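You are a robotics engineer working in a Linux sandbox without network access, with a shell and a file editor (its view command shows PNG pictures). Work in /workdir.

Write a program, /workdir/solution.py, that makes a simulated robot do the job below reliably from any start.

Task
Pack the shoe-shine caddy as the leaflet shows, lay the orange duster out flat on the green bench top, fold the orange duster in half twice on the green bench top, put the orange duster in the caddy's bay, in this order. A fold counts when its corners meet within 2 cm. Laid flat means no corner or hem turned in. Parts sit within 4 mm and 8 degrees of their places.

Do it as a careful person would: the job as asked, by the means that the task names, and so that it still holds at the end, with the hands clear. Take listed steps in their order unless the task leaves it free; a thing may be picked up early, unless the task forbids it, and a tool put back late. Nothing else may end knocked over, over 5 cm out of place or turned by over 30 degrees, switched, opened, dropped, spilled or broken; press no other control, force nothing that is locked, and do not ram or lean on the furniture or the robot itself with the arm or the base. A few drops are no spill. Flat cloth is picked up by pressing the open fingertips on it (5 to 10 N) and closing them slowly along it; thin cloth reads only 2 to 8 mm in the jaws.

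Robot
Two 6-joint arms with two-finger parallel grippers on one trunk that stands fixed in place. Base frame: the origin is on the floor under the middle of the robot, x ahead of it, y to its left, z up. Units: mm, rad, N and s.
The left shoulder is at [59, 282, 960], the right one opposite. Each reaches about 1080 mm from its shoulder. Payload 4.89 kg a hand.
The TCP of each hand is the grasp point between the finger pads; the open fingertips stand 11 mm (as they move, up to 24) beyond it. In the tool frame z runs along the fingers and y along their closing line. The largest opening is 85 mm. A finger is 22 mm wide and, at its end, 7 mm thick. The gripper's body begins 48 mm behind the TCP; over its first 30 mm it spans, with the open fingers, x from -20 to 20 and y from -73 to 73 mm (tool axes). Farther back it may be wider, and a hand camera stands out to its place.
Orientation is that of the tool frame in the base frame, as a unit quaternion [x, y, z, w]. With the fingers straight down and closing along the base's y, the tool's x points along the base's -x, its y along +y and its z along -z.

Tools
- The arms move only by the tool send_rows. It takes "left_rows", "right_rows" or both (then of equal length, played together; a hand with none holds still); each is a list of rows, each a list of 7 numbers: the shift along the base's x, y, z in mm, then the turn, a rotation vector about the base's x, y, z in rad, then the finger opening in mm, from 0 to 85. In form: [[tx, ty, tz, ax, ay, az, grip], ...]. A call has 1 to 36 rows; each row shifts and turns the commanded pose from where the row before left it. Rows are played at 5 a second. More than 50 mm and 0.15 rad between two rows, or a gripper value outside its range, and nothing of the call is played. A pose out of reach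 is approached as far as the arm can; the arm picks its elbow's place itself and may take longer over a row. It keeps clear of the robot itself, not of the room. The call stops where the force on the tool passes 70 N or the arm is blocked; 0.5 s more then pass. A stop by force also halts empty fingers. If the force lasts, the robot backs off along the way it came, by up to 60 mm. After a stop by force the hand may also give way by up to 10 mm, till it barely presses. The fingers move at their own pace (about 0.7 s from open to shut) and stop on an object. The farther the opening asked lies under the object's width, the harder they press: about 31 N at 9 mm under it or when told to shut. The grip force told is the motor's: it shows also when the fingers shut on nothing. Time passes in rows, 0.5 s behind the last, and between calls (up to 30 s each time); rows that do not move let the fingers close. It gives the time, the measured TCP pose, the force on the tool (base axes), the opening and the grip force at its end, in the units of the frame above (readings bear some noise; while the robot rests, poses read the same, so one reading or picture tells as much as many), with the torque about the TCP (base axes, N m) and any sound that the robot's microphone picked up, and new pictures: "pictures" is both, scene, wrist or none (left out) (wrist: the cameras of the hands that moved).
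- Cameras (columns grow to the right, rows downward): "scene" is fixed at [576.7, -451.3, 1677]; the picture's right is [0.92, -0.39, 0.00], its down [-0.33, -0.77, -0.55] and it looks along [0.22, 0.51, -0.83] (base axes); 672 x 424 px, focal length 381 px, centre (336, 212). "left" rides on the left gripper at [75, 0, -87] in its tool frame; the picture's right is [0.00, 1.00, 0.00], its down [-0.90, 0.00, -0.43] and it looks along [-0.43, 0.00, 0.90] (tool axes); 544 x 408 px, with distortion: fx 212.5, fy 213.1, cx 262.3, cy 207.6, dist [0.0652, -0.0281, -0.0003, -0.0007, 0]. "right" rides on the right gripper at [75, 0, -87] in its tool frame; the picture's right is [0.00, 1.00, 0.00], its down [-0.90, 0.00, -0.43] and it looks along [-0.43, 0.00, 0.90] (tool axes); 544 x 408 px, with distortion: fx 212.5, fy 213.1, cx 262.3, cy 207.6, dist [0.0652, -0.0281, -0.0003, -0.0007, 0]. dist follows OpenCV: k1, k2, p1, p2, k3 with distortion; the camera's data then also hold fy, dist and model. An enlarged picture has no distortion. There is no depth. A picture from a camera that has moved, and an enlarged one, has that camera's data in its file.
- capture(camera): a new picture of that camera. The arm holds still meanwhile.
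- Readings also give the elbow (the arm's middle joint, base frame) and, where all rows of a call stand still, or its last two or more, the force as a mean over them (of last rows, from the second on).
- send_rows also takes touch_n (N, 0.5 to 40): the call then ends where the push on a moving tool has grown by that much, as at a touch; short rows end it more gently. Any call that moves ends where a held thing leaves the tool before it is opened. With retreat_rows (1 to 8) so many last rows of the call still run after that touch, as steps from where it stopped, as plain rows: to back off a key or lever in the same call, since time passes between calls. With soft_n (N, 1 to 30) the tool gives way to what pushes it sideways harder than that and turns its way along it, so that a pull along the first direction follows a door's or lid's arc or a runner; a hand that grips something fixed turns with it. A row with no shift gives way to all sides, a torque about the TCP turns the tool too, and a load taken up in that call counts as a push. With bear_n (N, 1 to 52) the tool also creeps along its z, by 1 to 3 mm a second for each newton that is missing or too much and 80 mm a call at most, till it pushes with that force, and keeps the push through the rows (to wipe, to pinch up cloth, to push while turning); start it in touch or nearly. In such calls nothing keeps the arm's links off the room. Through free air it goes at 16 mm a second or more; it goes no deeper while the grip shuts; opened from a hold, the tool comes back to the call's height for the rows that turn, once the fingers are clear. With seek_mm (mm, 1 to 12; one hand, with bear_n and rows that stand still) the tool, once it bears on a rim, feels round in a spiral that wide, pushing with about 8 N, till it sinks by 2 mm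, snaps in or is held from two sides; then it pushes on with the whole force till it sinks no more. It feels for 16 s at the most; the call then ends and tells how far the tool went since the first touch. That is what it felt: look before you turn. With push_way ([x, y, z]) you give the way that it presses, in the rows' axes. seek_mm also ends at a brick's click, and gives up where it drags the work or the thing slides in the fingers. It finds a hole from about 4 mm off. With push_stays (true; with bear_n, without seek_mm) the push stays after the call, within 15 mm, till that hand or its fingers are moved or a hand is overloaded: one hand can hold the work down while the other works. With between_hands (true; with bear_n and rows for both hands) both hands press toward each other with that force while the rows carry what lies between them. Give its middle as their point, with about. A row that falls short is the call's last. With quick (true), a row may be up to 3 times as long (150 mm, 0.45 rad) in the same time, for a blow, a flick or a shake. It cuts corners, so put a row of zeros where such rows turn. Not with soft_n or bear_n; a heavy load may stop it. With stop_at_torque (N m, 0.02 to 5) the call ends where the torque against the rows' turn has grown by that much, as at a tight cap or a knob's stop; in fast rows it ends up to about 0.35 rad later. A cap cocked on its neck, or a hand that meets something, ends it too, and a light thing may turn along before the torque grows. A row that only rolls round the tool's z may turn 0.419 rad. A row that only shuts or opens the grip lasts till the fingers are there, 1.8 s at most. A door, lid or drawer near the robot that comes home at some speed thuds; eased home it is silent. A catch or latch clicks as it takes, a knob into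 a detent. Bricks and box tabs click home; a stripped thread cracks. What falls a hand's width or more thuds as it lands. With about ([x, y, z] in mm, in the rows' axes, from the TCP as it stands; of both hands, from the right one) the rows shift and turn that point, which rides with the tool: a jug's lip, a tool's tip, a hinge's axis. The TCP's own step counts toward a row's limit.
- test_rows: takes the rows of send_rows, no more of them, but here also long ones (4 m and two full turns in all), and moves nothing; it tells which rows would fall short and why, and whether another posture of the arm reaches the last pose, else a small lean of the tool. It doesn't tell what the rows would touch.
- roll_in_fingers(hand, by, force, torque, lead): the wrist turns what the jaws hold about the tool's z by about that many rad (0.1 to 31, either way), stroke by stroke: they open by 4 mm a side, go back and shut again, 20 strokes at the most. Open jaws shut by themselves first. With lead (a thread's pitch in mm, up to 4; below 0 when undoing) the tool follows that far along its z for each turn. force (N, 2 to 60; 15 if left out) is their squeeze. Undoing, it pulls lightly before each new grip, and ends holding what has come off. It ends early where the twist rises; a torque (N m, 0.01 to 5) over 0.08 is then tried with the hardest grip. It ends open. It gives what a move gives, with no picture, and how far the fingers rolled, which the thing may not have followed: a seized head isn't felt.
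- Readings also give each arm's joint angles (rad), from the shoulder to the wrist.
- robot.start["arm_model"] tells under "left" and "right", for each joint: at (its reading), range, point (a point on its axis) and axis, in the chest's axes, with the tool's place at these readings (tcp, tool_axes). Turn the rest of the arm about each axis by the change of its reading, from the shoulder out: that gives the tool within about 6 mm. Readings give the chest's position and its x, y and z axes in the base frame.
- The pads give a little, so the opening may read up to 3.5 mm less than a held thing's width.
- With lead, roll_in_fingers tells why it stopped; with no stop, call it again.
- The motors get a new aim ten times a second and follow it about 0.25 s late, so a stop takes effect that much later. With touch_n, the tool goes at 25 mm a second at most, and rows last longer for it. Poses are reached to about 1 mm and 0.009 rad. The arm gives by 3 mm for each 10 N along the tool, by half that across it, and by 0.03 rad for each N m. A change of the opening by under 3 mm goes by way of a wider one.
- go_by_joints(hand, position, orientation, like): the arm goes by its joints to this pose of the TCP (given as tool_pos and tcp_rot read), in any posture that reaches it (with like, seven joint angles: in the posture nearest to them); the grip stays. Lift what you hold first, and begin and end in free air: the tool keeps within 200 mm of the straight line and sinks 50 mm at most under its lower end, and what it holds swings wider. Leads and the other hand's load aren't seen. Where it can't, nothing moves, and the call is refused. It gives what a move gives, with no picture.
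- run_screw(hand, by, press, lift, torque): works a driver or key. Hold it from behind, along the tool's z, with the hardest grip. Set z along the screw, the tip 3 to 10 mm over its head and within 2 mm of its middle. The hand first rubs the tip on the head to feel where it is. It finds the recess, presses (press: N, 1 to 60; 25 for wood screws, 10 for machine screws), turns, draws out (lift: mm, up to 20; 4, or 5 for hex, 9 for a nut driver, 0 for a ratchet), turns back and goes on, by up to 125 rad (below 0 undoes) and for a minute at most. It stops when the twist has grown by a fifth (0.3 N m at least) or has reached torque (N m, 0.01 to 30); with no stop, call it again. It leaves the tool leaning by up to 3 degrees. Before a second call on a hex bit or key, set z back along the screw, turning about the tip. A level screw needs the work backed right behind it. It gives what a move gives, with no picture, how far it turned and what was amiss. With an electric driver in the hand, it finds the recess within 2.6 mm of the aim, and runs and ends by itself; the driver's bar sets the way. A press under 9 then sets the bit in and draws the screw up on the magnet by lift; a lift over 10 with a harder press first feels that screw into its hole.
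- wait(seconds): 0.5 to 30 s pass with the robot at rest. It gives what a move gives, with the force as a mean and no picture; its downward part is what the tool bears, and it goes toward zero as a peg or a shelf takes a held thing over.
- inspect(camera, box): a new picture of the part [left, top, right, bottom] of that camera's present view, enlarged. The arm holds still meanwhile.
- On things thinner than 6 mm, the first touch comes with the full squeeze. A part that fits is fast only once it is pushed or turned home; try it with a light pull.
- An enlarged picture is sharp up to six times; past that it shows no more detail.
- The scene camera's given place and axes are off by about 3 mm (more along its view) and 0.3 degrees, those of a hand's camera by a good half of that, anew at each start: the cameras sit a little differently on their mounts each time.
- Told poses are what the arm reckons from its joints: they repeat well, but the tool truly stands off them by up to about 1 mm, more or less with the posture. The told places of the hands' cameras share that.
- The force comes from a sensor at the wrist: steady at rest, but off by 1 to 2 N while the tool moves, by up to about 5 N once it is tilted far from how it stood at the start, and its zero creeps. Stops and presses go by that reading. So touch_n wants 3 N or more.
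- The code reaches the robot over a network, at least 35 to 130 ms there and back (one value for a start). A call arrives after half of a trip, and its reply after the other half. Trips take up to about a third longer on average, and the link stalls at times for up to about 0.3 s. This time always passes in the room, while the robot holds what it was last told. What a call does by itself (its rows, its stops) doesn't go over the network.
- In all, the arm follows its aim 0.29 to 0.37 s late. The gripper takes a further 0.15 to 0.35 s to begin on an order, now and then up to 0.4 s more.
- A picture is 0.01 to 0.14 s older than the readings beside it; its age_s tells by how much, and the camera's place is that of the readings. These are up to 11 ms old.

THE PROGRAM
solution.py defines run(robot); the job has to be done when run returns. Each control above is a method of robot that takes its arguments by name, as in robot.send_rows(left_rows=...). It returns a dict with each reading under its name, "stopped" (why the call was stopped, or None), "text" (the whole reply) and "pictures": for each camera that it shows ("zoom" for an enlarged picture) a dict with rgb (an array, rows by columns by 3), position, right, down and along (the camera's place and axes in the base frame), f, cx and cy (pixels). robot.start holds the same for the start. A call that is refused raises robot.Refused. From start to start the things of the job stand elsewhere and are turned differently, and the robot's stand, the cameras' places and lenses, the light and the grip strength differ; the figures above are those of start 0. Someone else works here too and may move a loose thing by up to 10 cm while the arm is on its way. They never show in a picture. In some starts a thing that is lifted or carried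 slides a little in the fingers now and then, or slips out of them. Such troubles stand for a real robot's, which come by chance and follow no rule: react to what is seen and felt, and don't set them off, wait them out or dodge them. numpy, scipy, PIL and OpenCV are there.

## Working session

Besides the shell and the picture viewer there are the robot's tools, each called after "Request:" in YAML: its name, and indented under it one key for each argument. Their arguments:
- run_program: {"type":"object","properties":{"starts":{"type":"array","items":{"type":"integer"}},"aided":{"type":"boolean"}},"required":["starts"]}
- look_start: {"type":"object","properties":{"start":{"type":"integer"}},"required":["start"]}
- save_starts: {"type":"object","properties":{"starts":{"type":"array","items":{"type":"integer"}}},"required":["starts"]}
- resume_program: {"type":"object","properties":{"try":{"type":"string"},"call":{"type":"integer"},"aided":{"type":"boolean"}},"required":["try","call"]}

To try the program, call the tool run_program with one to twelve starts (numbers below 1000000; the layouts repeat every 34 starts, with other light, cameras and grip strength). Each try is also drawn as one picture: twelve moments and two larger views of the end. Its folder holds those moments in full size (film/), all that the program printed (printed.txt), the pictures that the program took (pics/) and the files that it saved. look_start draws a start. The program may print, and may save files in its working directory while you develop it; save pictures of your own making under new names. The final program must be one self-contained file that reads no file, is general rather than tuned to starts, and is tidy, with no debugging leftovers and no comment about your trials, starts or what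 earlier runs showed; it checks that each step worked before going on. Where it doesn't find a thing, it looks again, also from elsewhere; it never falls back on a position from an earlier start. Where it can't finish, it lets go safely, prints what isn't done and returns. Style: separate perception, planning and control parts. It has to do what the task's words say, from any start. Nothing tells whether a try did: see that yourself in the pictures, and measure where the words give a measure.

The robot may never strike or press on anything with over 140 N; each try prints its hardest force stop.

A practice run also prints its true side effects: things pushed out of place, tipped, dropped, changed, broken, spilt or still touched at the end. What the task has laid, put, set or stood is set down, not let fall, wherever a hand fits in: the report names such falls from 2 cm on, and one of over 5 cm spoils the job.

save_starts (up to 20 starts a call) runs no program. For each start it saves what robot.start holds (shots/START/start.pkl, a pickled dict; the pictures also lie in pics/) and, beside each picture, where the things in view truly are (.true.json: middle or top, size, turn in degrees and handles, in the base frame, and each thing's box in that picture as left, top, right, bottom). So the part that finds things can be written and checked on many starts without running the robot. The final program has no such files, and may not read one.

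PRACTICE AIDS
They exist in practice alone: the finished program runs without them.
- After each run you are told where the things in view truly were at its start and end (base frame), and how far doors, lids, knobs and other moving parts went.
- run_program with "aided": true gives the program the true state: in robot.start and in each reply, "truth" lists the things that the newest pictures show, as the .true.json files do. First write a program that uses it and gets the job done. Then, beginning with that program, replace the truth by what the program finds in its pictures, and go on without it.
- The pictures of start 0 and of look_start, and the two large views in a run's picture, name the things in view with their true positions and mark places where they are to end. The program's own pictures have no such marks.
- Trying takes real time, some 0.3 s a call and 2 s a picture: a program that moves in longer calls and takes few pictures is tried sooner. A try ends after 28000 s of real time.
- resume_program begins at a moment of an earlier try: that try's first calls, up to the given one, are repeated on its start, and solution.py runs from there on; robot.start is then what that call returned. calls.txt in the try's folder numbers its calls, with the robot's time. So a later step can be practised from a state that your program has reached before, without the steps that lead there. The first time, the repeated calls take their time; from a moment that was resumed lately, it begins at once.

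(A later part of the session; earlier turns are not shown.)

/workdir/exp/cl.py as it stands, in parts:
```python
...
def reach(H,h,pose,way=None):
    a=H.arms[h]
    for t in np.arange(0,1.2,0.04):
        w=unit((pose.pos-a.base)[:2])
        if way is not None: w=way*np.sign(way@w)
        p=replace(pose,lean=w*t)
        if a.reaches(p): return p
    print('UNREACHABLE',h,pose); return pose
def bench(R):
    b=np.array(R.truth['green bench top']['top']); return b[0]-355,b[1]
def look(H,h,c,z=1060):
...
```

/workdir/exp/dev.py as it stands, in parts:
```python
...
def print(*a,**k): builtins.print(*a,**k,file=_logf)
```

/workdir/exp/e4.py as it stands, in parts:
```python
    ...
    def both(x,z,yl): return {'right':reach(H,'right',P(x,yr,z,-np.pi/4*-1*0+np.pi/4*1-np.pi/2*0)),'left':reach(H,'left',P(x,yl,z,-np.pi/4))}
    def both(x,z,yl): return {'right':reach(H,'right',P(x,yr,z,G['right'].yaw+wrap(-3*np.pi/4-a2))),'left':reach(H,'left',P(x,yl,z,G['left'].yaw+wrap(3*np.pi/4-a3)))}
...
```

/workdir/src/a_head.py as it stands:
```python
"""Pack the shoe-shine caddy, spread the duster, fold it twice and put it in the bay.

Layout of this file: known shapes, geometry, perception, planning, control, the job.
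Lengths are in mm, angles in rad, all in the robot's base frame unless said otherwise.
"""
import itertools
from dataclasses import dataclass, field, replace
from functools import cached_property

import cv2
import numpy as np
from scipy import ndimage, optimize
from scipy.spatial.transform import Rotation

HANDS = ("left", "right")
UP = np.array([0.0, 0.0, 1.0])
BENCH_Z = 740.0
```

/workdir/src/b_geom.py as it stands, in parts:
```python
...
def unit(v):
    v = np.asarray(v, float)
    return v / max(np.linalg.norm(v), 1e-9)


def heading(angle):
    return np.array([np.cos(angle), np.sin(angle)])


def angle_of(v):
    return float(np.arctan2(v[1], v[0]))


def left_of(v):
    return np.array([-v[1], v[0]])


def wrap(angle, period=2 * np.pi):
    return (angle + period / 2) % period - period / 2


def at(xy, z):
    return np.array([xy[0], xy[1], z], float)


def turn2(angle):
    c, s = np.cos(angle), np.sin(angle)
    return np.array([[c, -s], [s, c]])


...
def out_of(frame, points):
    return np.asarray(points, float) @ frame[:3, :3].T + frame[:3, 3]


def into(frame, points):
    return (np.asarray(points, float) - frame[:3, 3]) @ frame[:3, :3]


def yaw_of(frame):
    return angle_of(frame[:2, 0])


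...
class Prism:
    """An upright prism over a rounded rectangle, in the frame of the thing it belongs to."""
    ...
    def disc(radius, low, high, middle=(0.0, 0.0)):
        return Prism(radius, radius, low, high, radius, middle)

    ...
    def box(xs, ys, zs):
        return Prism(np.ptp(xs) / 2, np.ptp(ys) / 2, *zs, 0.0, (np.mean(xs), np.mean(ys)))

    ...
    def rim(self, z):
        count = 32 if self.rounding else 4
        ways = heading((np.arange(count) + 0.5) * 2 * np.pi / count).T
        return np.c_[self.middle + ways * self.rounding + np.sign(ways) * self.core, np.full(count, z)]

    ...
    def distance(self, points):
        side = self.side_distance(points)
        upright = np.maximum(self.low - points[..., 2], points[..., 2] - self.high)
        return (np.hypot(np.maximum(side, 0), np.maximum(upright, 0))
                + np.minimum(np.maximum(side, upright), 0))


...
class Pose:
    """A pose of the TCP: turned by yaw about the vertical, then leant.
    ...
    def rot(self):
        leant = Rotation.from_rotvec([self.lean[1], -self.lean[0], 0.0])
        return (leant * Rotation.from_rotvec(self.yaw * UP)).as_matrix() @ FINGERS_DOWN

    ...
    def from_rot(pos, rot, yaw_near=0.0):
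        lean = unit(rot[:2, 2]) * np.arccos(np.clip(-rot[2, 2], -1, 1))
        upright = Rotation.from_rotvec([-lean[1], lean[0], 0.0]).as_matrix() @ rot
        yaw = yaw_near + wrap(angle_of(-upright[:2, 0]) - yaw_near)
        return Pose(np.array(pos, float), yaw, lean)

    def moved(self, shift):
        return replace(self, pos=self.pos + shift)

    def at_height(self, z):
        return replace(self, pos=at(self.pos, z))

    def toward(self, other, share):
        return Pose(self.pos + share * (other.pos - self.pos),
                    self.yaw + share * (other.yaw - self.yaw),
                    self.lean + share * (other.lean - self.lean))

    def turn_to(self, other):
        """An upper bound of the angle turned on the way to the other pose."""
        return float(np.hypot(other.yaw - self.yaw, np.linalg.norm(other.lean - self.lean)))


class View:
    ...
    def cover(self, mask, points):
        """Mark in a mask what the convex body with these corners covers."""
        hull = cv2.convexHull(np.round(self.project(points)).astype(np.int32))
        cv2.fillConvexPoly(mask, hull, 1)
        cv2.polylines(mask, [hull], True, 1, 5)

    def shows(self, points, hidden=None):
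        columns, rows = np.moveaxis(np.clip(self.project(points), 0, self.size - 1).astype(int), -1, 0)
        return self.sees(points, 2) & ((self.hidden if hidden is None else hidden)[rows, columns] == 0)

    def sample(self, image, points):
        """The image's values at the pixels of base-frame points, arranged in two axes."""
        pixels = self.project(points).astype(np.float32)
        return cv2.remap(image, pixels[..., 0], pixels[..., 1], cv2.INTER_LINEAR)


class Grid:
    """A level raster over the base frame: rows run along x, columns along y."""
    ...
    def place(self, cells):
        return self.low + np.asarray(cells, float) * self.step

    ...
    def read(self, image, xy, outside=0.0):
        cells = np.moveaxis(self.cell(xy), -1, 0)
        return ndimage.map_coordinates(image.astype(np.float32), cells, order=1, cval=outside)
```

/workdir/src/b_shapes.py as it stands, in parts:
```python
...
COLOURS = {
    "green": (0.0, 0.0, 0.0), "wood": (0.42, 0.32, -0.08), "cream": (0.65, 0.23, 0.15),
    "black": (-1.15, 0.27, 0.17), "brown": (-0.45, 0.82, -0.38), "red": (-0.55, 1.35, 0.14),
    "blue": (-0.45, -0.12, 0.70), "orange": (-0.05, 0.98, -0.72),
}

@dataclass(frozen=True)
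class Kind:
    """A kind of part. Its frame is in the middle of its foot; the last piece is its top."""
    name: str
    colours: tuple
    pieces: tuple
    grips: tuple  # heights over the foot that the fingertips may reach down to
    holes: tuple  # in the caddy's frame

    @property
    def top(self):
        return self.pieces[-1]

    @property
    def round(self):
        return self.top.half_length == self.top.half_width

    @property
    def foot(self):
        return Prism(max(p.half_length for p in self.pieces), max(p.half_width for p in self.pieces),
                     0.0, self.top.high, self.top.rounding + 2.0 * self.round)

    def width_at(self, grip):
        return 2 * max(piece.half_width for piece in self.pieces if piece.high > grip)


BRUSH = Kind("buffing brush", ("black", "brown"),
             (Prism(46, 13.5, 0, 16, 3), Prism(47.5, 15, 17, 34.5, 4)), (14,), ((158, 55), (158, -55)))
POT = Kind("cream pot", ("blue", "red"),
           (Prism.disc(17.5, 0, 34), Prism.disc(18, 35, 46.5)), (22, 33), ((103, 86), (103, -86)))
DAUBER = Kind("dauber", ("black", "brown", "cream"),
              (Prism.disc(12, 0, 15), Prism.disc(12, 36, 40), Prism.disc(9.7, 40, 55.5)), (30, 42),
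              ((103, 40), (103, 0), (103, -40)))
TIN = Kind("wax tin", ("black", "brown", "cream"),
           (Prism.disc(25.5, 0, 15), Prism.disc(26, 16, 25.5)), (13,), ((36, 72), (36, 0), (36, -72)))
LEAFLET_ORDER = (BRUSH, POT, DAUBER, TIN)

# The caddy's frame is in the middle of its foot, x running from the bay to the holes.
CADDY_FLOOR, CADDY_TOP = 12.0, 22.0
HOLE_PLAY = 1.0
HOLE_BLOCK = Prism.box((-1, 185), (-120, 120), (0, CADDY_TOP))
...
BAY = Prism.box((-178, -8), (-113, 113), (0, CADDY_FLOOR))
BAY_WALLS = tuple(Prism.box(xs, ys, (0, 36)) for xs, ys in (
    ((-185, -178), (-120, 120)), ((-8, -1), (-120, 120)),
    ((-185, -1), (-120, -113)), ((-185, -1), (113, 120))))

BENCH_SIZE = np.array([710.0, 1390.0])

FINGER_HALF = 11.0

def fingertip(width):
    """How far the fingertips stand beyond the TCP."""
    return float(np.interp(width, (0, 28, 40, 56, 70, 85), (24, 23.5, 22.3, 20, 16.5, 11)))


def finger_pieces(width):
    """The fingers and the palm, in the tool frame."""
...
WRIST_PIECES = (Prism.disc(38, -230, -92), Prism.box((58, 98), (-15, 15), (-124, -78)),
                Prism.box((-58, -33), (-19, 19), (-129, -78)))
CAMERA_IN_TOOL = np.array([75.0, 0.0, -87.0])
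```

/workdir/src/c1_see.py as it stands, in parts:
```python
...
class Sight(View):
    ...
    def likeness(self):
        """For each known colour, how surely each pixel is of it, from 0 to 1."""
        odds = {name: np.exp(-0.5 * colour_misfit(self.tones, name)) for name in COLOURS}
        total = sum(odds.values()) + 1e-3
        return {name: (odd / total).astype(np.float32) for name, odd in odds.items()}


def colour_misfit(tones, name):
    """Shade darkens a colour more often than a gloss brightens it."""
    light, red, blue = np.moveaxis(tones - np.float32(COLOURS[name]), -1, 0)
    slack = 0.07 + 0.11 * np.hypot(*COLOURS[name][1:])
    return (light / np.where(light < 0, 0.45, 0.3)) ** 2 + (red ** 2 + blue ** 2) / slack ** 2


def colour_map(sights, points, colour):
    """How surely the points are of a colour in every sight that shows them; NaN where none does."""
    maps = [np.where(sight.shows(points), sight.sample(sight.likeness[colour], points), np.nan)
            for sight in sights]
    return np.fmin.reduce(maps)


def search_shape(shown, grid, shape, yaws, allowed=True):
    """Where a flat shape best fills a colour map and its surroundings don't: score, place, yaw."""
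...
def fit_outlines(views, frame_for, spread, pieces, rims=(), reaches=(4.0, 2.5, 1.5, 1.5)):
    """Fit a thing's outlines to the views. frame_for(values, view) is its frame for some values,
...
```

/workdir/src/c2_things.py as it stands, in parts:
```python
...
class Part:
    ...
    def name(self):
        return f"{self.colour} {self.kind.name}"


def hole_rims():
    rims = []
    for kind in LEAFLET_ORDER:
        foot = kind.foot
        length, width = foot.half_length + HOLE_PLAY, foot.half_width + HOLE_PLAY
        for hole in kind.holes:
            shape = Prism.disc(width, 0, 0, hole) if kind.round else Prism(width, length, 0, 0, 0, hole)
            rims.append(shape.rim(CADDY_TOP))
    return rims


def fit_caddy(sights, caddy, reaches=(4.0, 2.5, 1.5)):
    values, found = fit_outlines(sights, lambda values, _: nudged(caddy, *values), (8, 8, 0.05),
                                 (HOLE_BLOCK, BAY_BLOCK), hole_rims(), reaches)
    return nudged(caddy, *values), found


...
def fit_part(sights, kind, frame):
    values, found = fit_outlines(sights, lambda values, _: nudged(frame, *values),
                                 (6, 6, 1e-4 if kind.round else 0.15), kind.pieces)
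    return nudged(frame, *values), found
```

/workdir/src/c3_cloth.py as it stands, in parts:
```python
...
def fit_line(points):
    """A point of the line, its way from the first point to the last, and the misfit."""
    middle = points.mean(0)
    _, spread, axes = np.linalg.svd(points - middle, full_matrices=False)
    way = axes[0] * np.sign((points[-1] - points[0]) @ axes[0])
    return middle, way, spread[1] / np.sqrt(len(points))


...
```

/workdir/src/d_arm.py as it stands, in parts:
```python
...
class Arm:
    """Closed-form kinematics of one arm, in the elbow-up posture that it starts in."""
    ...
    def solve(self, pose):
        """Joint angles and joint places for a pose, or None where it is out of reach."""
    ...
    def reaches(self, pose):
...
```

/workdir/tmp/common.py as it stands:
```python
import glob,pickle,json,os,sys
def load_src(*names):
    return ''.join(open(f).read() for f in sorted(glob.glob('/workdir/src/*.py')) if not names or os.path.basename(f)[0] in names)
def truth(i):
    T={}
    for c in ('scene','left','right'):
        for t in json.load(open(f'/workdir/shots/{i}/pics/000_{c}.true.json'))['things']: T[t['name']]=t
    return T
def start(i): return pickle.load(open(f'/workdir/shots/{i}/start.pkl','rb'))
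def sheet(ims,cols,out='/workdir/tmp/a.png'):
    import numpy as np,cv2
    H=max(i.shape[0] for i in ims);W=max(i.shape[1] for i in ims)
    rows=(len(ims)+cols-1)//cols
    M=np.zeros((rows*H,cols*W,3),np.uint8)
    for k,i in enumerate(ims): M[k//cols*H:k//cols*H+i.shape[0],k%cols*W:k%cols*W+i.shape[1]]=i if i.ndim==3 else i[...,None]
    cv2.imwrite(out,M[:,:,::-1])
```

View /workdir/tmp/a.png

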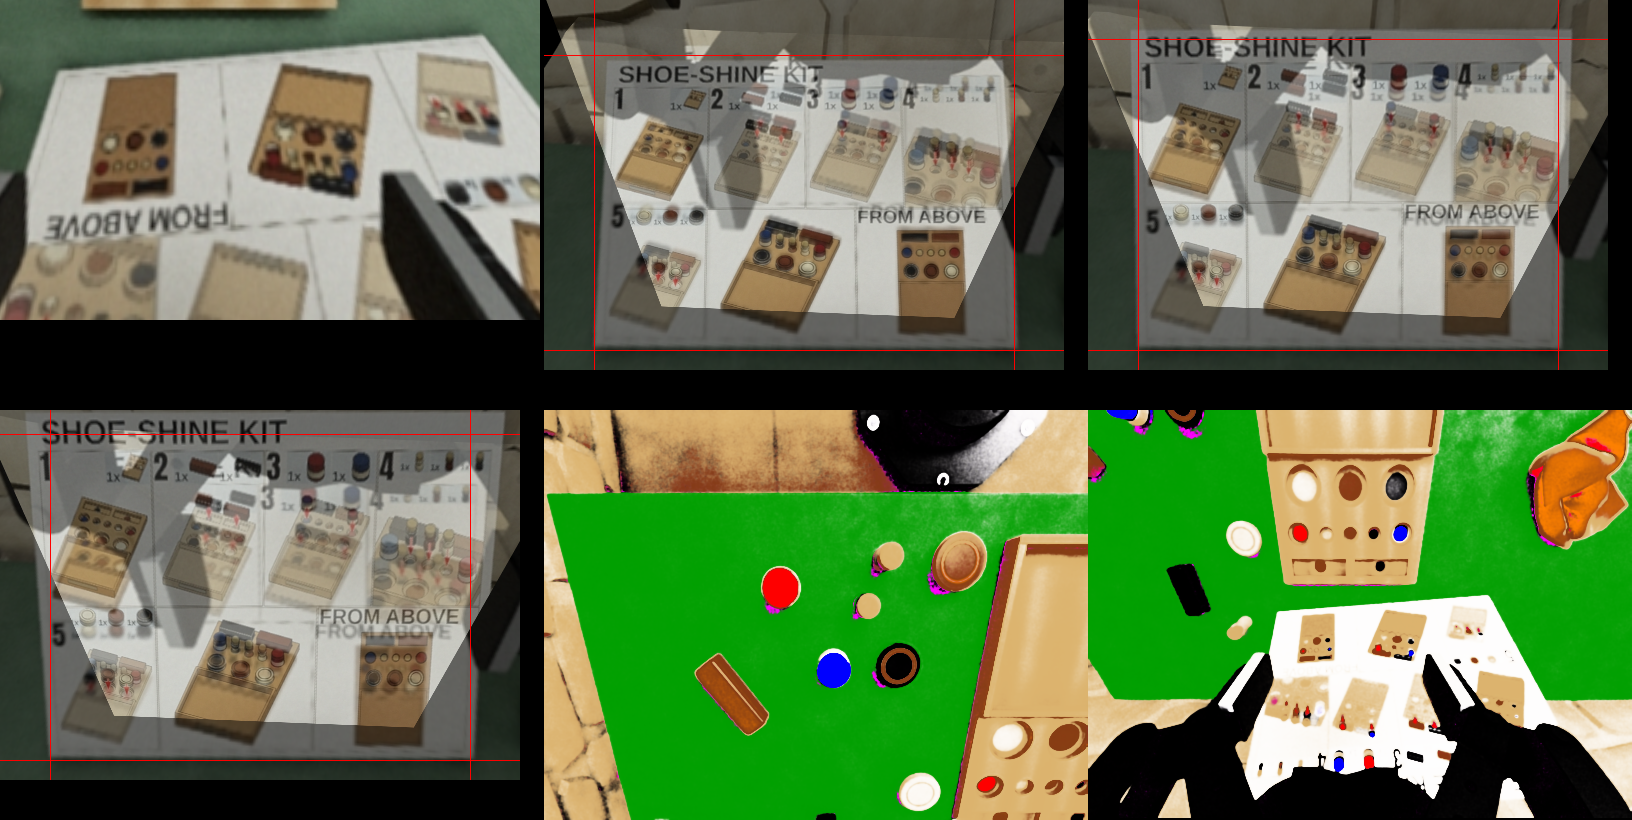

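```bash
cd /workdir && python3 - <<'EOF'
s=open('src/c1_see.py').read()
s=s.replace('''    """Shade darkens a colour more often than a gloss brightens it."""
    light, red, blue = np.moveaxis(tones - np.float32(COLOURS[name]), -1, 0)
    slack = 0.07 + 0.11 * np.hypot(*COLOURS[name][1:])
    return (light / np.where(light < 0, 0.45, 0.3)) ** 2 + (red ** 2 + blue ** 2) / slack ** 2
''','''    """How ill tones fit a colour that shade may darken and gloss may take part of the way to cream."""
    matt = np.float32(COLOURS[name])
    slack = 0.07 + 0.11 * np.hypot(*matt[1:])
    misfits = []
    for gloss in (0.0,) if name in ("wood", "cream", "orange") else (0.0, 0.25, 0.5):
        light, red, blue = np.moveaxis(tones - matt - gloss * (np.float32(COLOURS["cream"]) - matt), -1, 0)
        misfits.append((light / np.where(light < 0, 0.45, 0.3)) ** 2
                       + (red ** 2 + blue ** 2) / slack ** 2 + 2 * gloss)
    return np.minimum.reduce(misfits)
''')
open('src/c1_see.py','w').write(s)
s=open('src/c2_things.py').read()
s=s.replace('''def hole_rims():''','''@dataclass
class Scene:
    """What is known of the things on the bench."""
    parts: list
    caddy: np.ndarray = None
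    bench: np.ndarray = None  # its front right corner
    leaflet: list = field(default_factory=list)

    @property
    def loose(self):
        return [part for part in self.parts if not part.packed]

    def on_bench(self, xy, margin=0.0):
        return np.all((xy > self.bench + margin) & (xy < self.bench + BENCH_SIZE - margin), -1)

    def seat(self, part):
        """The frame of a part that sits in its hole."""
        return self.caddy @ frame_at(at(part.hole, CADDY_FLOOR), np.pi / 2)

    def things(self, but=None):
        """What stands on the bench, as frames with prisms."""
        things = list(self.leaflet)
        if self.caddy is not None:
            things += [(self.caddy, piece) for piece in (HOLE_BLOCK, BAY, *BAY_WALLS)]
        for part in self.parts:
            frame = self.seat(part) if part.packed else part.frame
            if part is not but and frame is not None:
                things += [(frame, piece) for piece in part.kind.bulk]
        return things

    def obstacles(self, but=None):
        """The things, the bench and the walls that may stand at its right end and behind it."""
        far = 3000.0
        room = [Prism.box((-far, far), (-far, far), (-far, 0))]
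        if self.bench is not None:
            room += [Prism.box((-far, far), (-far, self.bench[1]), (0, far)),
                     Prism.box((self.bench[0] + BENCH_SIZE[0], far), (-far, far), (0, far))]
        return self.things(but) + [(frame_at(BENCH_Z * UP), piece) for piece in room]


def largest_patch(mask):
    labels, count = ndimage.label(mask)
    return labels == 1 + np.bincount(labels.ravel())[1:].argmax() if count else mask


def green_area(sights, grid):
    """The part of the bench that the sights show, with all that stands on it."""
    maps = [colour_map([sight], grid.points(BENCH_Z), "green") for sight in sights]
    green = largest_patch(ndimage.binary_opening(np.fmax.reduce(maps) > 0.6, iterations=2))
    area = np.zeros(grid.shape, np.uint8)
    if green.any():
        cv2.fillConvexPoly(area, cv2.convexHull(np.argwhere(green)[:, ::-1].astype(np.int32)), 1)
    return area > 0


def find_bench(sights):
    """The bench's front right corner."""
    grid = Grid((100, -1000), (1500, 1100), 4.0)
    cells = np.argwhere(green_area(sights, grid))
    return grid.place(np.percentile(cells, 0.3, axis=0)) if len(cells) else None


def find_caddy(sight):
    """The caddy's frame and the share of its outlines that the sight bears out, or None."""
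    grid = Grid((100, -800), (1400, 900), 5.0)
    wood = colour_map([sight], grid.points(BENCH_Z + CADDY_TOP), "wood")
    whole = Prism(185, 120, 0, 0)
    score, xy, yaw = search_shape(wood, grid, whole, np.arange(0, np.pi, np.pi / 36), green_area([sight], grid))
    if score < 0.3:
        return None
    fits = [fit_caddy([sight], frame_at(at(xy, BENCH_Z), wrap(yaw + turn)), (12.0, 8.0, 5.0, 3.0))
            for turn in (0, np.pi)]
    return max(fits, key=lambda fit: fit[1])


def read_dots(sights, scene):
    """Give each part the hole whose floor bears its colour."""
    patch = np.stack(np.indices((5, 5)), -1) * 2.0 - 4.0
    for kind in LEAFLET_ORDER:
        parts = [part for part in scene.parts if part.kind is kind]
        floors = [out_of(scene.caddy, np.dstack([patch + hole, np.full((5, 5), CADDY_FLOOR)]))
                  for hole in kind.holes]
        votes = [[sum(np.nansum(colour_map([sight], floor, part.colour)) for sight in sights)
                  for floor in floors] for part in parts]
        for i, j in zip(*optimize.linear_sum_assignment(votes, maximize=True)):
            parts[i].hole = kind.holes[j]


def find_leaflet(sight, scene):
    """The leaflet and its stand as obstacles, from the line along which it meets the bench."""
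    grid = Grid(scene.bench + 10, scene.bench + BENCH_SIZE - 10, 3.0)
    white = largest_patch(ndimage.binary_opening(colour_map([sight], grid.points(BENCH_Z), "cream") > 0.5))
    columns = np.flatnonzero(white.any(0))
    if len(columns) * grid.step < 200:
        return []
    front = grid.place(np.c_[white.argmax(0)[columns], columns])
    foot = max((front[np.abs((front - a) @ left_of(unit(b - a))) < 4]
                for a, b in itertools.combinations(front[::8], 2)), key=len)
    _, way, _ = fit_line(foot)
    half = max(np.ptp(foot @ way) / 2, LEAFLET_WIDTH - np.ptp(foot @ way) / 2) + 3
    frame = frame_at(at((foot[0] + foot[-1]) / 2, BENCH_Z), angle_of(way) - np.pi / 2)
    return [(frame @ frame_at(turn=(0, LEAFLET_SLOPE, 0)), Prism.box((0, 90), (-half, half), (0, 305))),
            (frame, Prism.box((95, 200), (-half, half), (0, 170)))]


def hole_rims():''')
s+='''

def top_colour(kind, colour):
    return "wood" if kind is DAUBER else colour


def body_votes(sights, frame):
    """For each colour of dauber, how much of it shows below the tip of the dauber at this frame."""
    points = out_of(frame, np.array([Prism.disc(6, 0, 0).rim(z)[::4] for z in range(6, 36, 4)]))
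    votes = np.zeros(len(DAUBER.colours))
    for sight in sights:
        hidden = sight.hidden.copy()
        sight.cover(hidden, out_of(frame, DAUBER.top.corners))
        shown = sight.shows(points, hidden)
        votes += [sight.sample(sight.likeness[colour], points)[shown].sum() for colour in DAUBER.colours]
    return dict(zip(DAUBER.colours, votes / (votes.sum() + 20)))


def find_parts(sights, scene):
    """Look for the loose parts whose place is not known, the large ones first."""
    grid = Grid(scene.bench, scene.bench + BENCH_SIZE, 2.0)

    def find_top(kind, colour):
        points = grid.points(BENCH_Z + kind.top.high)
        low = grid.points(BENCH_Z + 10)
        free = np.all([piece.distance(into(frame, low)) > 6 for frame, piece in scene.things()] + others, 0)
        shown = colour_map(sights, points, colour)
        if kind is TIN:
            shown = np.where(np.isnan(shown), shown, ndimage.grey_closing(np.nan_to_num(shown), 5))
        yaws = [0.0] if kind.round else np.arange(0, np.pi, np.pi / 24)
        score, xy, yaw = search_shape(shown, grid, kind.top, yaws, free)
        if score < 0.55:
            return None
        near = sorted(sights, key=lambda sight: np.linalg.norm(sight.origin[:2] - xy))[:3]
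        frame, _ = fit_part(near, kind, frame_at(at(xy, BENCH_Z), yaw))
        others.append(kind.foot.distance(into(frame, low)) > 6)
        return frame

    others = [scene.on_bench(grid.points(0)[..., :2], 8)]
    for kind in (BRUSH, TIN, POT):
        for part in scene.loose:
            if part.kind is kind and part.frame is None:
                part.frame = find_top(kind, part.colour)
    daubers = [part for part in scene.loose if part.kind is DAUBER and part.frame is None]
    frames = [frame for frame in (find_top(DAUBER, "wood") for _ in daubers) if frame is not None]
    if frames:
        votes = np.array([[vote[part.colour] for part in daubers]
                          for vote in (body_votes(sights, frame) for frame in frames)])
        for i, j in zip(*optimize.linear_sum_assignment(votes, maximize=True)):
            daubers[j].frame = frames[i] if votes[i, j] > 0.3 else None


def top_shown(sight, kind, colour, frame):
    """How much of a part's top shows at this frame; None where the sight does not reach it."""
    shares = np.array([0.15, 0.4, 0.85])[:, None, None]
    points = out_of(frame, kind.top.rim(0) * shares + kind.top.high * UP)
    shown = colour_map([sight], points, top_colour(kind, colour))
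    return float(np.nanmean(shown)) if np.isfinite(shown).mean() > 0.6 else None


def fit_held(sight, kind, pose, hold):
    """How a part sits in the jaws now, given as its frame in the tool frame, as hold is."""
    def slid(values):
        return frame_at(values[:3], turn=(0, values[3], 0)) @ hold

    values, found = fit_outlines([sight], lambda values, _: pose.frame @ slid(values),
                                 (2, 0.5, 2, 0.05), kind.pieces, reaches=(6.0, 4.0, 2.5, 1.5))
    return slid(values), found
'''
open('src/c2_things.py','w').write(s)
s=open('src/b_shapes.py').read()
s=s.replace('''    def width_at(''','''    @property
    def bulk(self):
        """Prisms that enclose the part, each from the foot up."""
        return [replace(piece, low=0.0, high=piece.high + 1) for piece in self.pieces[-2:]
                if piece is self.top or piece.half_width > self.top.half_width]

    def width_at(''')
s=s.replace('''1390.0])
''','''1390.0])
LEAFLET_WIDTH, LEAFLET_SLOPE = 420.0, 0.48
''')
open('src/b_shapes.py','w').write(s)
EOF
cat > src/e_plan.py <<'EOF'


# ======================================================================================
# Planning: clearance, looks, ways and grasps
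# ======================================================================================

LINK_RADII = (62.0, 62.0, 48.0, 48.0, 48.0)
APPROACH = 65.0  # the last stretch to a grasp or a seat is straight down from this height


def skin(piece, spacing):
    """Points over a prism's surface."""
    halves = (piece.half_length, piece.half_width)
    xs, ys, zs = [np.linspace(a, b, 2 + int((b - a) / spacing)) for a, b in
                  [(-half, half) for half in halves] + [(piece.low, piece.high)]]
    points = np.stack(np.meshgrid(xs, ys, zs), -1).reshape(-1, 3)
    outer = np.any(np.abs(points[:, :2]) >= halves, 1) | np.isin(points[:, 2], (piece.low, piece.high))
    points = points[outer]
    if piece.rounding == piece.half_length:
        radius = np.maximum(np.linalg.norm(points[:, :2], axis=1, keepdims=True), piece.rounding)
        points[:, :2] *= piece.rounding / radius
    return points + at(piece.middle, 0)


@lru_cache
def hand_skin(width):
    fingers = finger_pieces(width)
    return np.vstack([skin(piece, 8) for piece in fingers[:4]]
                     + [skin(piece, 18) for piece in (*fingers[4:], *WRIST_PIECES)])


def clearance(arm, pose, width, obstacles, load=None):
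    """The least gap between the obstacles and the hand, its load or the arm; negative out of reach."""
    if not arm.reaches(pose):
        return -np.inf
    hand = hand_skin(round(width))
    hand = out_of(pose.frame, hand if load is None else np.vstack([hand, load]))
    joints = arm.solve(pose)[1]
    links = np.linspace(joints[:-1], joints[1:], 8)
    points = np.vstack([hand, links.reshape(-1, 3)])
    radii = np.r_[np.zeros(len(hand)), np.tile(LINK_RADII, 8)]
    return min((piece.distance(into(frame, points)) - radii).min() for frame, piece in obstacles)


def strain(arm, pose):
    """A cost for standing near the end of the arm's reach or of the wrist's roll."""
    joints = arm.solve(pose)[0]
    return 20 * max(0.6 - joints[2], 0) + 2 * max(abs(joints[5]) - 2.2, 0) + 10 * max(0.5 - np.sin(joints[4]), 0)


def wound(arm, pose):
    """The pose with its yaw counted so that the wrist's roll is within its range."""
    pan = angle_of(pose.pos - arm.base)
    return replace(pose, yaw=pan + wrap(pose.yaw - pan + 0.25 * arm.side) - 0.25 * arm.side)


def plan_look(arm, target, distance, obstacles, turn=0.0):
    """A pose from which the hand's camera sees a point from above, or as steeply as it can."""
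    outward = unit((target - arm.base)[:2])
    for lean in sorted(np.arange(-0.6, 1.3, 0.06), key=abs):
        pose = Pose(np.zeros(3), angle_of(outward) + turn, lean * outward)
        pose = pose.moved(target - pose.rot @ (CAMERA_IN_TOOL + distance * unit((-0.06, 0, 1))))
        if clearance(arm, pose, 85, obstacles) > 25 and strain(arm, pose) < 4:
            return pose
    return None


def stations(start, way):
    """Closely spaced poses along a way."""
    for a, b in zip([start, *way], way):
        count = 1 + int(max(np.linalg.norm(b.pos - a.pos) / 25, a.turn_to(b) / 0.15))
        yield from (a.toward(b, (i + 1) / count) for i in range(count))


def way_is_clear(arm, start, way, width, obstacles, load=None, margin=12.0):
    """Whether a way keeps the margin, or at least what its ends have."""
    margin = min(margin, *(clearance(arm, end, width, obstacles, load) - 1 for end in (start, way[-1])))
    return all(clearance(arm, pose, width, obstacles, load) > max(margin, -5) for pose in stations(start, way))


def hub_pose(arm, start, goal):
    """A pose in free air between two others, half-way out from the shoulder."""
    middle = start.toward(goal, 0.5)
    return Pose(at(arm.base[:2] + 520 * unit((middle.pos - arm.base)[:2]), 1060), middle.yaw)


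def plan_way(arm, start, goal, width, obstacles):
    """Poses that lead the empty hand to the goal; the simplest clear way, or None."""
    highest = max(start.pos[2], goal.pos[2])
    ways = [[goal]] if min(start.pos[2], goal.pos[2]) > BENCH_Z + 150 else []
    for z in (highest, highest + 60, highest + 160):
        ways.append([start.at_height(z), goal.at_height(z), goal])
    hub = hub_pose(arm, start, goal)
    for rise in (80.0, 0.0):
        ways.append([start.moved(rise * UP), hub, goal.moved(rise * UP), goal])
        ways.append([start.moved(rise * UP), hub_pose(arm, start, start), hub_pose(arm, goal, goal),
                     goal.moved(rise * UP), goal])
    return next((way for way in ways if way_is_clear(arm, start, way, width, obstacles, margin=20)), None)


def plan_carry(arm, start, goal, width, obstacles, load):
    """Poses that carry a load to the goal, keeping it upright and no higher than needed; or None."""
    def level(z, pull):
        leans = [turn2(-pose.yaw) @ pose.lean for pose in (start, goal)]
        for share in np.linspace(0, 1, 5 + int(abs(goal.yaw - start.yaw) / 0.3)):
            pose = start.toward(goal, share)
            xy = pose.pos[:2] + pull * np.sin(np.pi * share) * unit((arm.base - pose.pos)[:2])
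            yield Pose(at(xy, z), pose.yaw, turn2(pose.yaw) @ (leans[0] + share * (leans[1] - leans[0])))

    lowest = max(start.pos[2], goal.pos[2])
    for rise, pull in itertools.product((0, 20, 45, 90), (0, 80, -80, 180)):
        way = [*level(lowest + rise, pull), goal]
        if way_is_clear(arm, start, way, width, obstacles, load):
            return way
    return None


@dataclass(frozen=True)
class Grasp:
    """How a hand holds an upright part: the jaws close level, the fingers lean along them by pitch."""
    hand: str
    kind: Kind
    pitch: float
    grip: float

    @property
    def width(self):
        return self.kind.width_at(self.grip)

    def pose(self, frame, yaw):
        depth = np.clip((self.kind.top.high - self.grip) / 2, 6, 14)
        height = self.grip + depth * np.cos(self.pitch) + FINGER_HALF * abs(np.sin(self.pitch))
        pose = Pose(out_of(frame, height * UP), yaw, self.pitch * heading(yaw))
        return pose.moved((depth - fingertip(self.width)) * pose.rot[:, 2])


@dataclass
class Stand:
    """A hand at a part that stands, to take it up or to let it go."""
    grasp: Grasp
    frame: np.ndarray
    pose: Pose
    opening: float
    cost: float


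def tipped(pose, frame, angle):
    """The pose turned, with the part at this frame, about the part's length."""
    turn = frame_at(frame[:3, 3], turn=angle * frame[:3, 0]) @ frame_at(-frame[:3, 3]) @ pose.frame
    return Pose.from_rot(turn[:3, 3], turn[:3, :3], pose.yaw)


def plan_stands(arm, grasp, frame, obstacles, gaps, tips=(0.0,)):
    """The ways in which a grasp fits at a frame, best first. gaps are the wished-for gaps between
    each pad and the part, the widest first; tips are the angles that the part may lean by."""
    yaws = yaw_of(frame) + np.arange(0, 2 * np.pi, np.pi / 12 if grasp.kind.round else np.pi)
    near = [(where, piece) for where, piece in obstacles if piece.distance(into(where, frame[:3, 3])) < 330]
    stands = []
    for yaw, tip in itertools.product(yaws, tips):
        pose = wound(arm, tipped(grasp.pose(frame, yaw), frame, tip))
        if not (arm.reaches(pose) and arm.reaches(pose.moved(APPROACH * UP))):
            continue
        for narrowed, gap in enumerate(gaps):
            opening = grasp.width + 2 * gap
            room = clearance(arm, pose, opening, near)
            if room > 2.5:
                cost = (max(9 - room, 0) ** 2 / 4 + 2 * narrowed + 3 * grasp.pitch ** 2 + 80 * abs(tip)
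                        + strain(arm, pose))
                stands.append(Stand(grasp, frame, pose, opening, cost))
                break
    return sorted(stands, key=lambda stand: stand.cost)


def load_points(part, pose):
    return into(pose.frame, out_of(part.frame, skin(part.kind.foot, 12)))


@dataclass
class Transfer:
    """A part's trip in one hand, to its seat or to a spot where it can be taken up anew."""
    pick: Stand
    put: Stand
    seats: bool

    @property
    def cost(self):
        return self.pick.cost + self.put.cost + 0.6 * abs(self.put.pose.yaw - self.pick.pose.yaw)


class TransferPlanner:
    """Finds the next trip of a part toward its seat."""

    PITCHES = (0.0, 0.25, -0.25, 0.5, -0.5, 0.75, -0.75, 0.95, -0.95, 1.1, -1.1)
    PICK_GAPS, PUT_GAPS = (11.0, 7.0, 4.0), (4.0, 2.5)

    def __init__(self, arms, scene, part):
        self.arms, self.scene, self.part = arms, scene, part
        self.obstacles = scene.obstacles(but=part)
        self.grasps = [Grasp(hand, part.kind, pitch, grip)
                       for pitch in self.PITCHES for hand in HANDS for grip in part.kind.grips]
        self.picks = lru_cache(lambda grasp: self.stands(grasp, part.frame, self.PICK_GAPS))
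        self.seats = lru_cache(lambda grasp: self.stands(grasp, scene.seat(part), self.PUT_GAPS, seated=True))

    def stands(self, grasp, frame, gaps, seated=False):
        tips = (0.0, 0.08, -0.08, 0.16, -0.16) if seated and not grasp.kind.round else (0.0,)
        return plan_stands(self.arms[grasp.hand], grasp, frame, self.obstacles, gaps, tips)

    def can_carry(self, trip):
        start, goal = (stand.pose.moved(APPROACH * UP) for stand in (trip.pick, trip.put))
        return plan_carry(self.arms[trip.pick.grasp.hand], start, goal, trip.pick.grasp.width,
                          self.obstacles, load_points(self.part, trip.pick.pose)) is not None

    def best_of(self, trips):
        return next((trip for trip in sorted(trips, key=lambda trip: trip.cost)[:12] if self.can_carry(trip)), None)

    def direct(self):
        trips = []
        for grasp in self.grasps:
            if not trips or 6 * grasp.pitch ** 2 < min(trip.cost for trip in trips):
                trips += [Transfer(pick, put, True) for pick in self.picks(grasp)[:8]
                          for put in self.seats(grasp)[:8]]
        return self.best_of(trips)

    def spots(self):
        """Free spots of the bench near the caddy's right side, those with most room first."""
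        xy = Grid((-180, -340), (120, -170), 40.0).points(0).reshape(-1, 3)
        xy = out_of(self.scene.caddy, xy)
        xy = xy[self.scene.on_bench(xy[:, :2], 55)]
        room = np.min([piece.distance(into(frame, xy + 10 * UP))
                       for frame, piece in self.scene.things(but=self.part)], 0)
        free = room > self.part.kind.foot.half_length + 12
        return xy[free][np.argsort(-room[free], kind="stable")]

    def by_relay(self):
        """The first of two trips, and the cost of both."""
        def cheapest(stands_for):
            grasps = [grasp for grasp in self.grasps if stands_for(grasp)]
            return sorted(grasps, key=lambda grasp: stands_for(grasp)[0].cost)[:5]

        firsts, seconds = cheapest(self.picks), cheapest(self.seats)
        best, best_cost = None, np.inf
        yaws = [0.0] if self.part.kind.round else np.arange(0, np.pi, np.pi / 6)
        for tried, spot in enumerate(self.spots()):
            if best and tried > 6:
                break
            for frame in (frame_at(spot, yaw) for yaw in yaws):
                onward = [pick.cost + self.seats(grasp)[0].cost for grasp in seconds
                          for pick in self.stands(grasp, frame, self.PICK_GAPS)[:1]]
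                trips = [Transfer(pick, put, False) for grasp in firsts if onward
                         for put in self.stands(grasp, frame, self.PUT_GAPS)[:4] for pick in self.picks(grasp)[:4]]
                trip = self.best_of(trip for trip in trips if trip.cost + min(onward) < best_cost)
                if trip:
                    best, best_cost = trip, trip.cost + min(onward)
        return best, best_cost

    def plan(self):
        direct = self.direct()
        if direct and direct.cost < 22:
            return direct
        relay, cost = self.by_relay()
        return relay if relay and (direct is None or cost + 12 < direct.cost) else direct
EOF
sed -i 's/^from functools import cached_property/from functools import cached_property, lru_cache/' src/a_head.py
cd tmp && cat > pl1.py <<'EOF'
from common import *
import time
exec(load_src('a','b','c','d','e'))
np.set_printoptions(precision=2,suppress=True,linewidth=200)
def true_scene(i):
    T={}
    for j in (i,i+34):
        T.update(truth(j))
    b=np.array(T['green bench top']['top'][:2]); sc=Scene([Part(k,c) for k in LEAFLET_ORDER for c in k.colours])
    sc.bench=b-BENCH_SIZE/2; sc.caddy=frame_at([b[0]-135,b[1]-110,740])
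    for p in sc.parts:
        p.hole=p.kind.holes[p.kind.colours.index(p.colour)]
        t=T.get(p.name)
        if t: p.frame=frame_at([*t['centre'][:2],740],np.radians(t['yaw']))
    if 'leaflet' in T:
        t=T['leaflet']; fr=frame_at([*t['centre'][:2],740],np.radians(t['yaw']+90))@frame_at([-96,0,0])
    else: fr=frame_at([b[0]+105,b[1]-60,740])
    sc.leaflet=[(fr @ frame_at(turn=(0, LEAFLET_SLOPE, 0)), Prism.box((0, 90), (-213, 213), (0, 305))),(fr, Prism.box((95, 200), (-213,213), (0, 170)))]
    return sc
if __name__=='__main__':
  for i in map(int,sys.argv[1:]):
    sc=true_scene(i); s=start(i); arms={h:Arm(s,h) for h in HANDS}; out=[]; t0=time.time()
    for p in sc.parts:
        o=p.colour[:3]+p.kind.name[-3:]
        if p.frame is None: p.packed=True; out.append(o+'?'); continue
        for leg in range(3):
            tr=TransferPlanner(arms,sc,p).plan()
            if tr is None: o+=' FAIL'; break
            g=tr.pick.grasp; o+=f" {g.hand[0].upper()}{g.pitch:+.1f}/{tr.pick.cost:.0f}+{tr.put.cost:.0f}"
            if tr.seats: break
            p.frame=tr.put.frame
        p.packed=True; out.append(o)
    print(i,(sc.bench+BENCH_SIZE/2).astype(int),f'{time.time()-t0:.0f}s',' | '.join(out),flush=True)
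EOF
(timeout 550 python3 pl1.py 4 0 6 & timeout 550 python3 pl1.py 11 8 1; wait)
```

```text
11 [980   0] 7s blaush FAIL | broush FAIL | blupot R+0.5/1+1 | redpot R+0.2/0+0 | blaber R+0.5/1+1 | brober R+0.2/0+0 | creber R-0.2/0+0 | blatin R+0.2/0+5 | brotin R+0.0/0+5 | cretin R+0.0/0+5
4 [730 100] 10s blaush R+0.0/0+4 | broush R+0.0/0+4 | blupot L+0.0/0+0 | redpot L+0.0/0+0 | blaber R+0.0/0+0 | brober R+0.0/0+0 | creber R+0.0/0+0 | blatin L+0.0/0+5 | brotin L+0.0/0+5 | cretin R+0.0/0+5
8 [930 200] 9s blaush FAIL | broush L+0.5/3+22 | blupot L+0.0/0+0 | redpot R+0.2/0+0 | blaber L+0.0/0+0 | brober L+0.5/1+1 | creber R+0.5/1+1 | blatin R+0.5/1+6 | brotin R+0.8/2+8 | cretin R+0.0/0+5
0 [980 200] 7s blaush FAIL | broush FAIL | blupot L+0.2/0+0 | redpot R+0.5/1+1 | blaber L+0.2/0+1 | brober R+0.8/2+2 | creber L+0.5/1+1 | blatin R+0.5/1+8 | brotin R+0.8/2+8 | cretin R+0.2/0+5
1 [630   0] 9s blaush L+0.0/0+4 | broush R+0.0/0+4 | blupot R+0.0/0+0 | redpot L+0.0/0+0 | blaber R+0.0/0+0 | brober R+0.0/0+0 | creber R+0.0/0+0 | blatin R+0.0/0+5 | brotin R+0.0/0+5 | cretin R+0.0/0+5
6 [580 150] 10s blaush L+0.0/0+4 | broush R+0.0/0+4 | blupot L+0.0/0+0 | redpot L+0.0/0+0 | blaber L+0.0/0+0 | brober L+0.0/0+0 | creber L+0.0/0+0 | blatin R+0.2/0+5 | brotin R+0.0/0+5 | cretin L+0.0/0+5
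```

```bash
cd /workdir/tmp && cat > pl2.py <<'EOF'
exec(open('pl1.py').read().split("if __name__")[0])
s=start(0); arms={h:Arm(s,h) for h in HANDS}
print(arms['left'].limits, arms['left'].upper,arms['left'].fore,arms['left'].tool, arms['left'].offset)
for bx,by in [(980,0),(980,50),(980,100),(980,150),(980,200),(930,0),(930,100),(930,200)]:
  for sy in (55,-55):
    fr=frame_at([bx+23,by-110+sy,752],np.pi/2); out=[]
    for h in HANDS:
      for el in (0.05,0.2):
        res=None
        for tip in np.arange(0,0.6,0.02):
            ok=[]
            for pitch in np.arange(-1.3,1.31,0.05):
                g=Grasp(h,BRUSH,pitch,14); p=wound(arms[h],tipped(g.pose(fr,np.pi/2),fr,-tip)); so=arms[h].solve(p)
                if so and so[0][2]>el: ok.append(pitch)
            if ok: res=f'{h[0]} el{el}: tip {tip:.2f} pitch {min(ok,key=abs):+.2f}'; break
        out.append(res or f'{h[0]} none')
    print(bx,by,sy,' | '.join(out))
EOF
python3 pl2.py
```

```text
[[-2.97  2.97]
 [-1.66  1.95]
 [ 0.03  2.86]
 [-1.15  4.76]
 [-2.97  2.97]
 [-3.05  3.05]] 424.9666000544646 391.9652258761211 242.03 133.955747461369
980 0 55 l el0.05: tip 0.40 pitch -0.60 | l el0.2: tip 0.44 pitch -0.50 | r el0.05: tip 0.20 pitch +0.60 | r el0.2: tip 0.22 pitch +0.60
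980 0 -55 l none | l none | r el0.05: tip 0.10 pitch +0.60 | r el0.2: tip 0.12 pitch +0.55
980 50 55 l el0.05: tip 0.30 pitch -0.55 | l el0.2: tip 0.32 pitch -0.55 | r el0.05: tip 0.28 pitch +0.55 | r el0.2: tip 0.30 pitch +0.55
980 50 -55 l none | l none | r el0.05: tip 0.14 pitch +0.55 | r el0.2: tip 0.16 pitch +0.55
980 100 55 l el0.05: tip 0.20 pitch -0.75 | l el0.2: tip 0.22 pitch -0.75 | r el0.05: tip 0.38 pitch +0.55 | r el0.2: tip 0.40 pitch +0.60
980 100 -55 l el0.05: tip 0.44 pitch -0.50 | l el0.2: tip 0.46 pitch -0.55 | r el0.05: tip 0.18 pitch +0.65 | r el0.2: tip 0.20 pitch +0.65
980 150 55 l el0.05: tip 0.14 pitch -0.80 | l el0.2: tip 0.18 pitch -0.55 | r el0.05: tip 0.52 pitch +0.60 | r el0.2: tip 0.56 pitch +0.50
980 150 -55 l el0.05: tip 0.32 pitch -0.55 | l el0.2: tip 0.34 pitch -0.55 | r el0.05: tip 0.26 pitch +0.60 | r el0.2: tip 0.28 pitch +0.55
980 200 55 l el0.05: tip 0.12 pitch -0.55 | l el0.2: tip 0.14 pitch -0.50 | r none | r none
980 200 -55 l el0.05: tip 0.22 pitch -0.65 | l el0.2: tip 0.24 pitch -0.65 | r el0.05: tip 0.36 pitch +0.55 | r el0.2: tip 0.38 pitch +0.55
930 0 55 l el0.05: tip 0.08 pitch -0.85 | l el0.2: tip 0.10 pitch -0.90 | r el0.05: tip 0.00 pitch +0.50 | r el0.2: tip 0.00 pitch +0.60
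930 0 -55 l el0.05: tip 0.44 pitch -0.60 | l el0.2: tip 0.46 pitch -0.65 | r el0.05: tip 0.00 pitch +0.10 | r el0.2: tip 0.00 pitch +0.15
930 100 55 l el0.05: tip 0.00 pitch -0.55 | l el0.2: tip 0.00 pitch -0.65 | r el0.05: tip 0.04 pitch +1.00 | r el0.2: tip 0.08 pitch +0.85
930 100 -55 l el0.05: tip 0.10 pitch -0.85 | l el0.2: tip 0.14 pitch -0.75 | r el0.05: tip 0.00 pitch +0.50 | r el0.2: tip 0.00 pitch +0.55
930 200 55 l el0.05: tip 0.00 pitch -0.20 | l el0.2: tip 0.00 pitch -0.25 | r el0.05: tip 0.36 pitch +0.60 | r el0.2: tip 0.38 pitch +0.65
930 200 -55 l el0.05: tip 0.00 pitch -0.60 | l el0.2: tip 0.00 pitch -0.70 | r el0.05: tip 0.02 pitch +1.00 | r el0.2: tip 0.06 pitch +0.85
```

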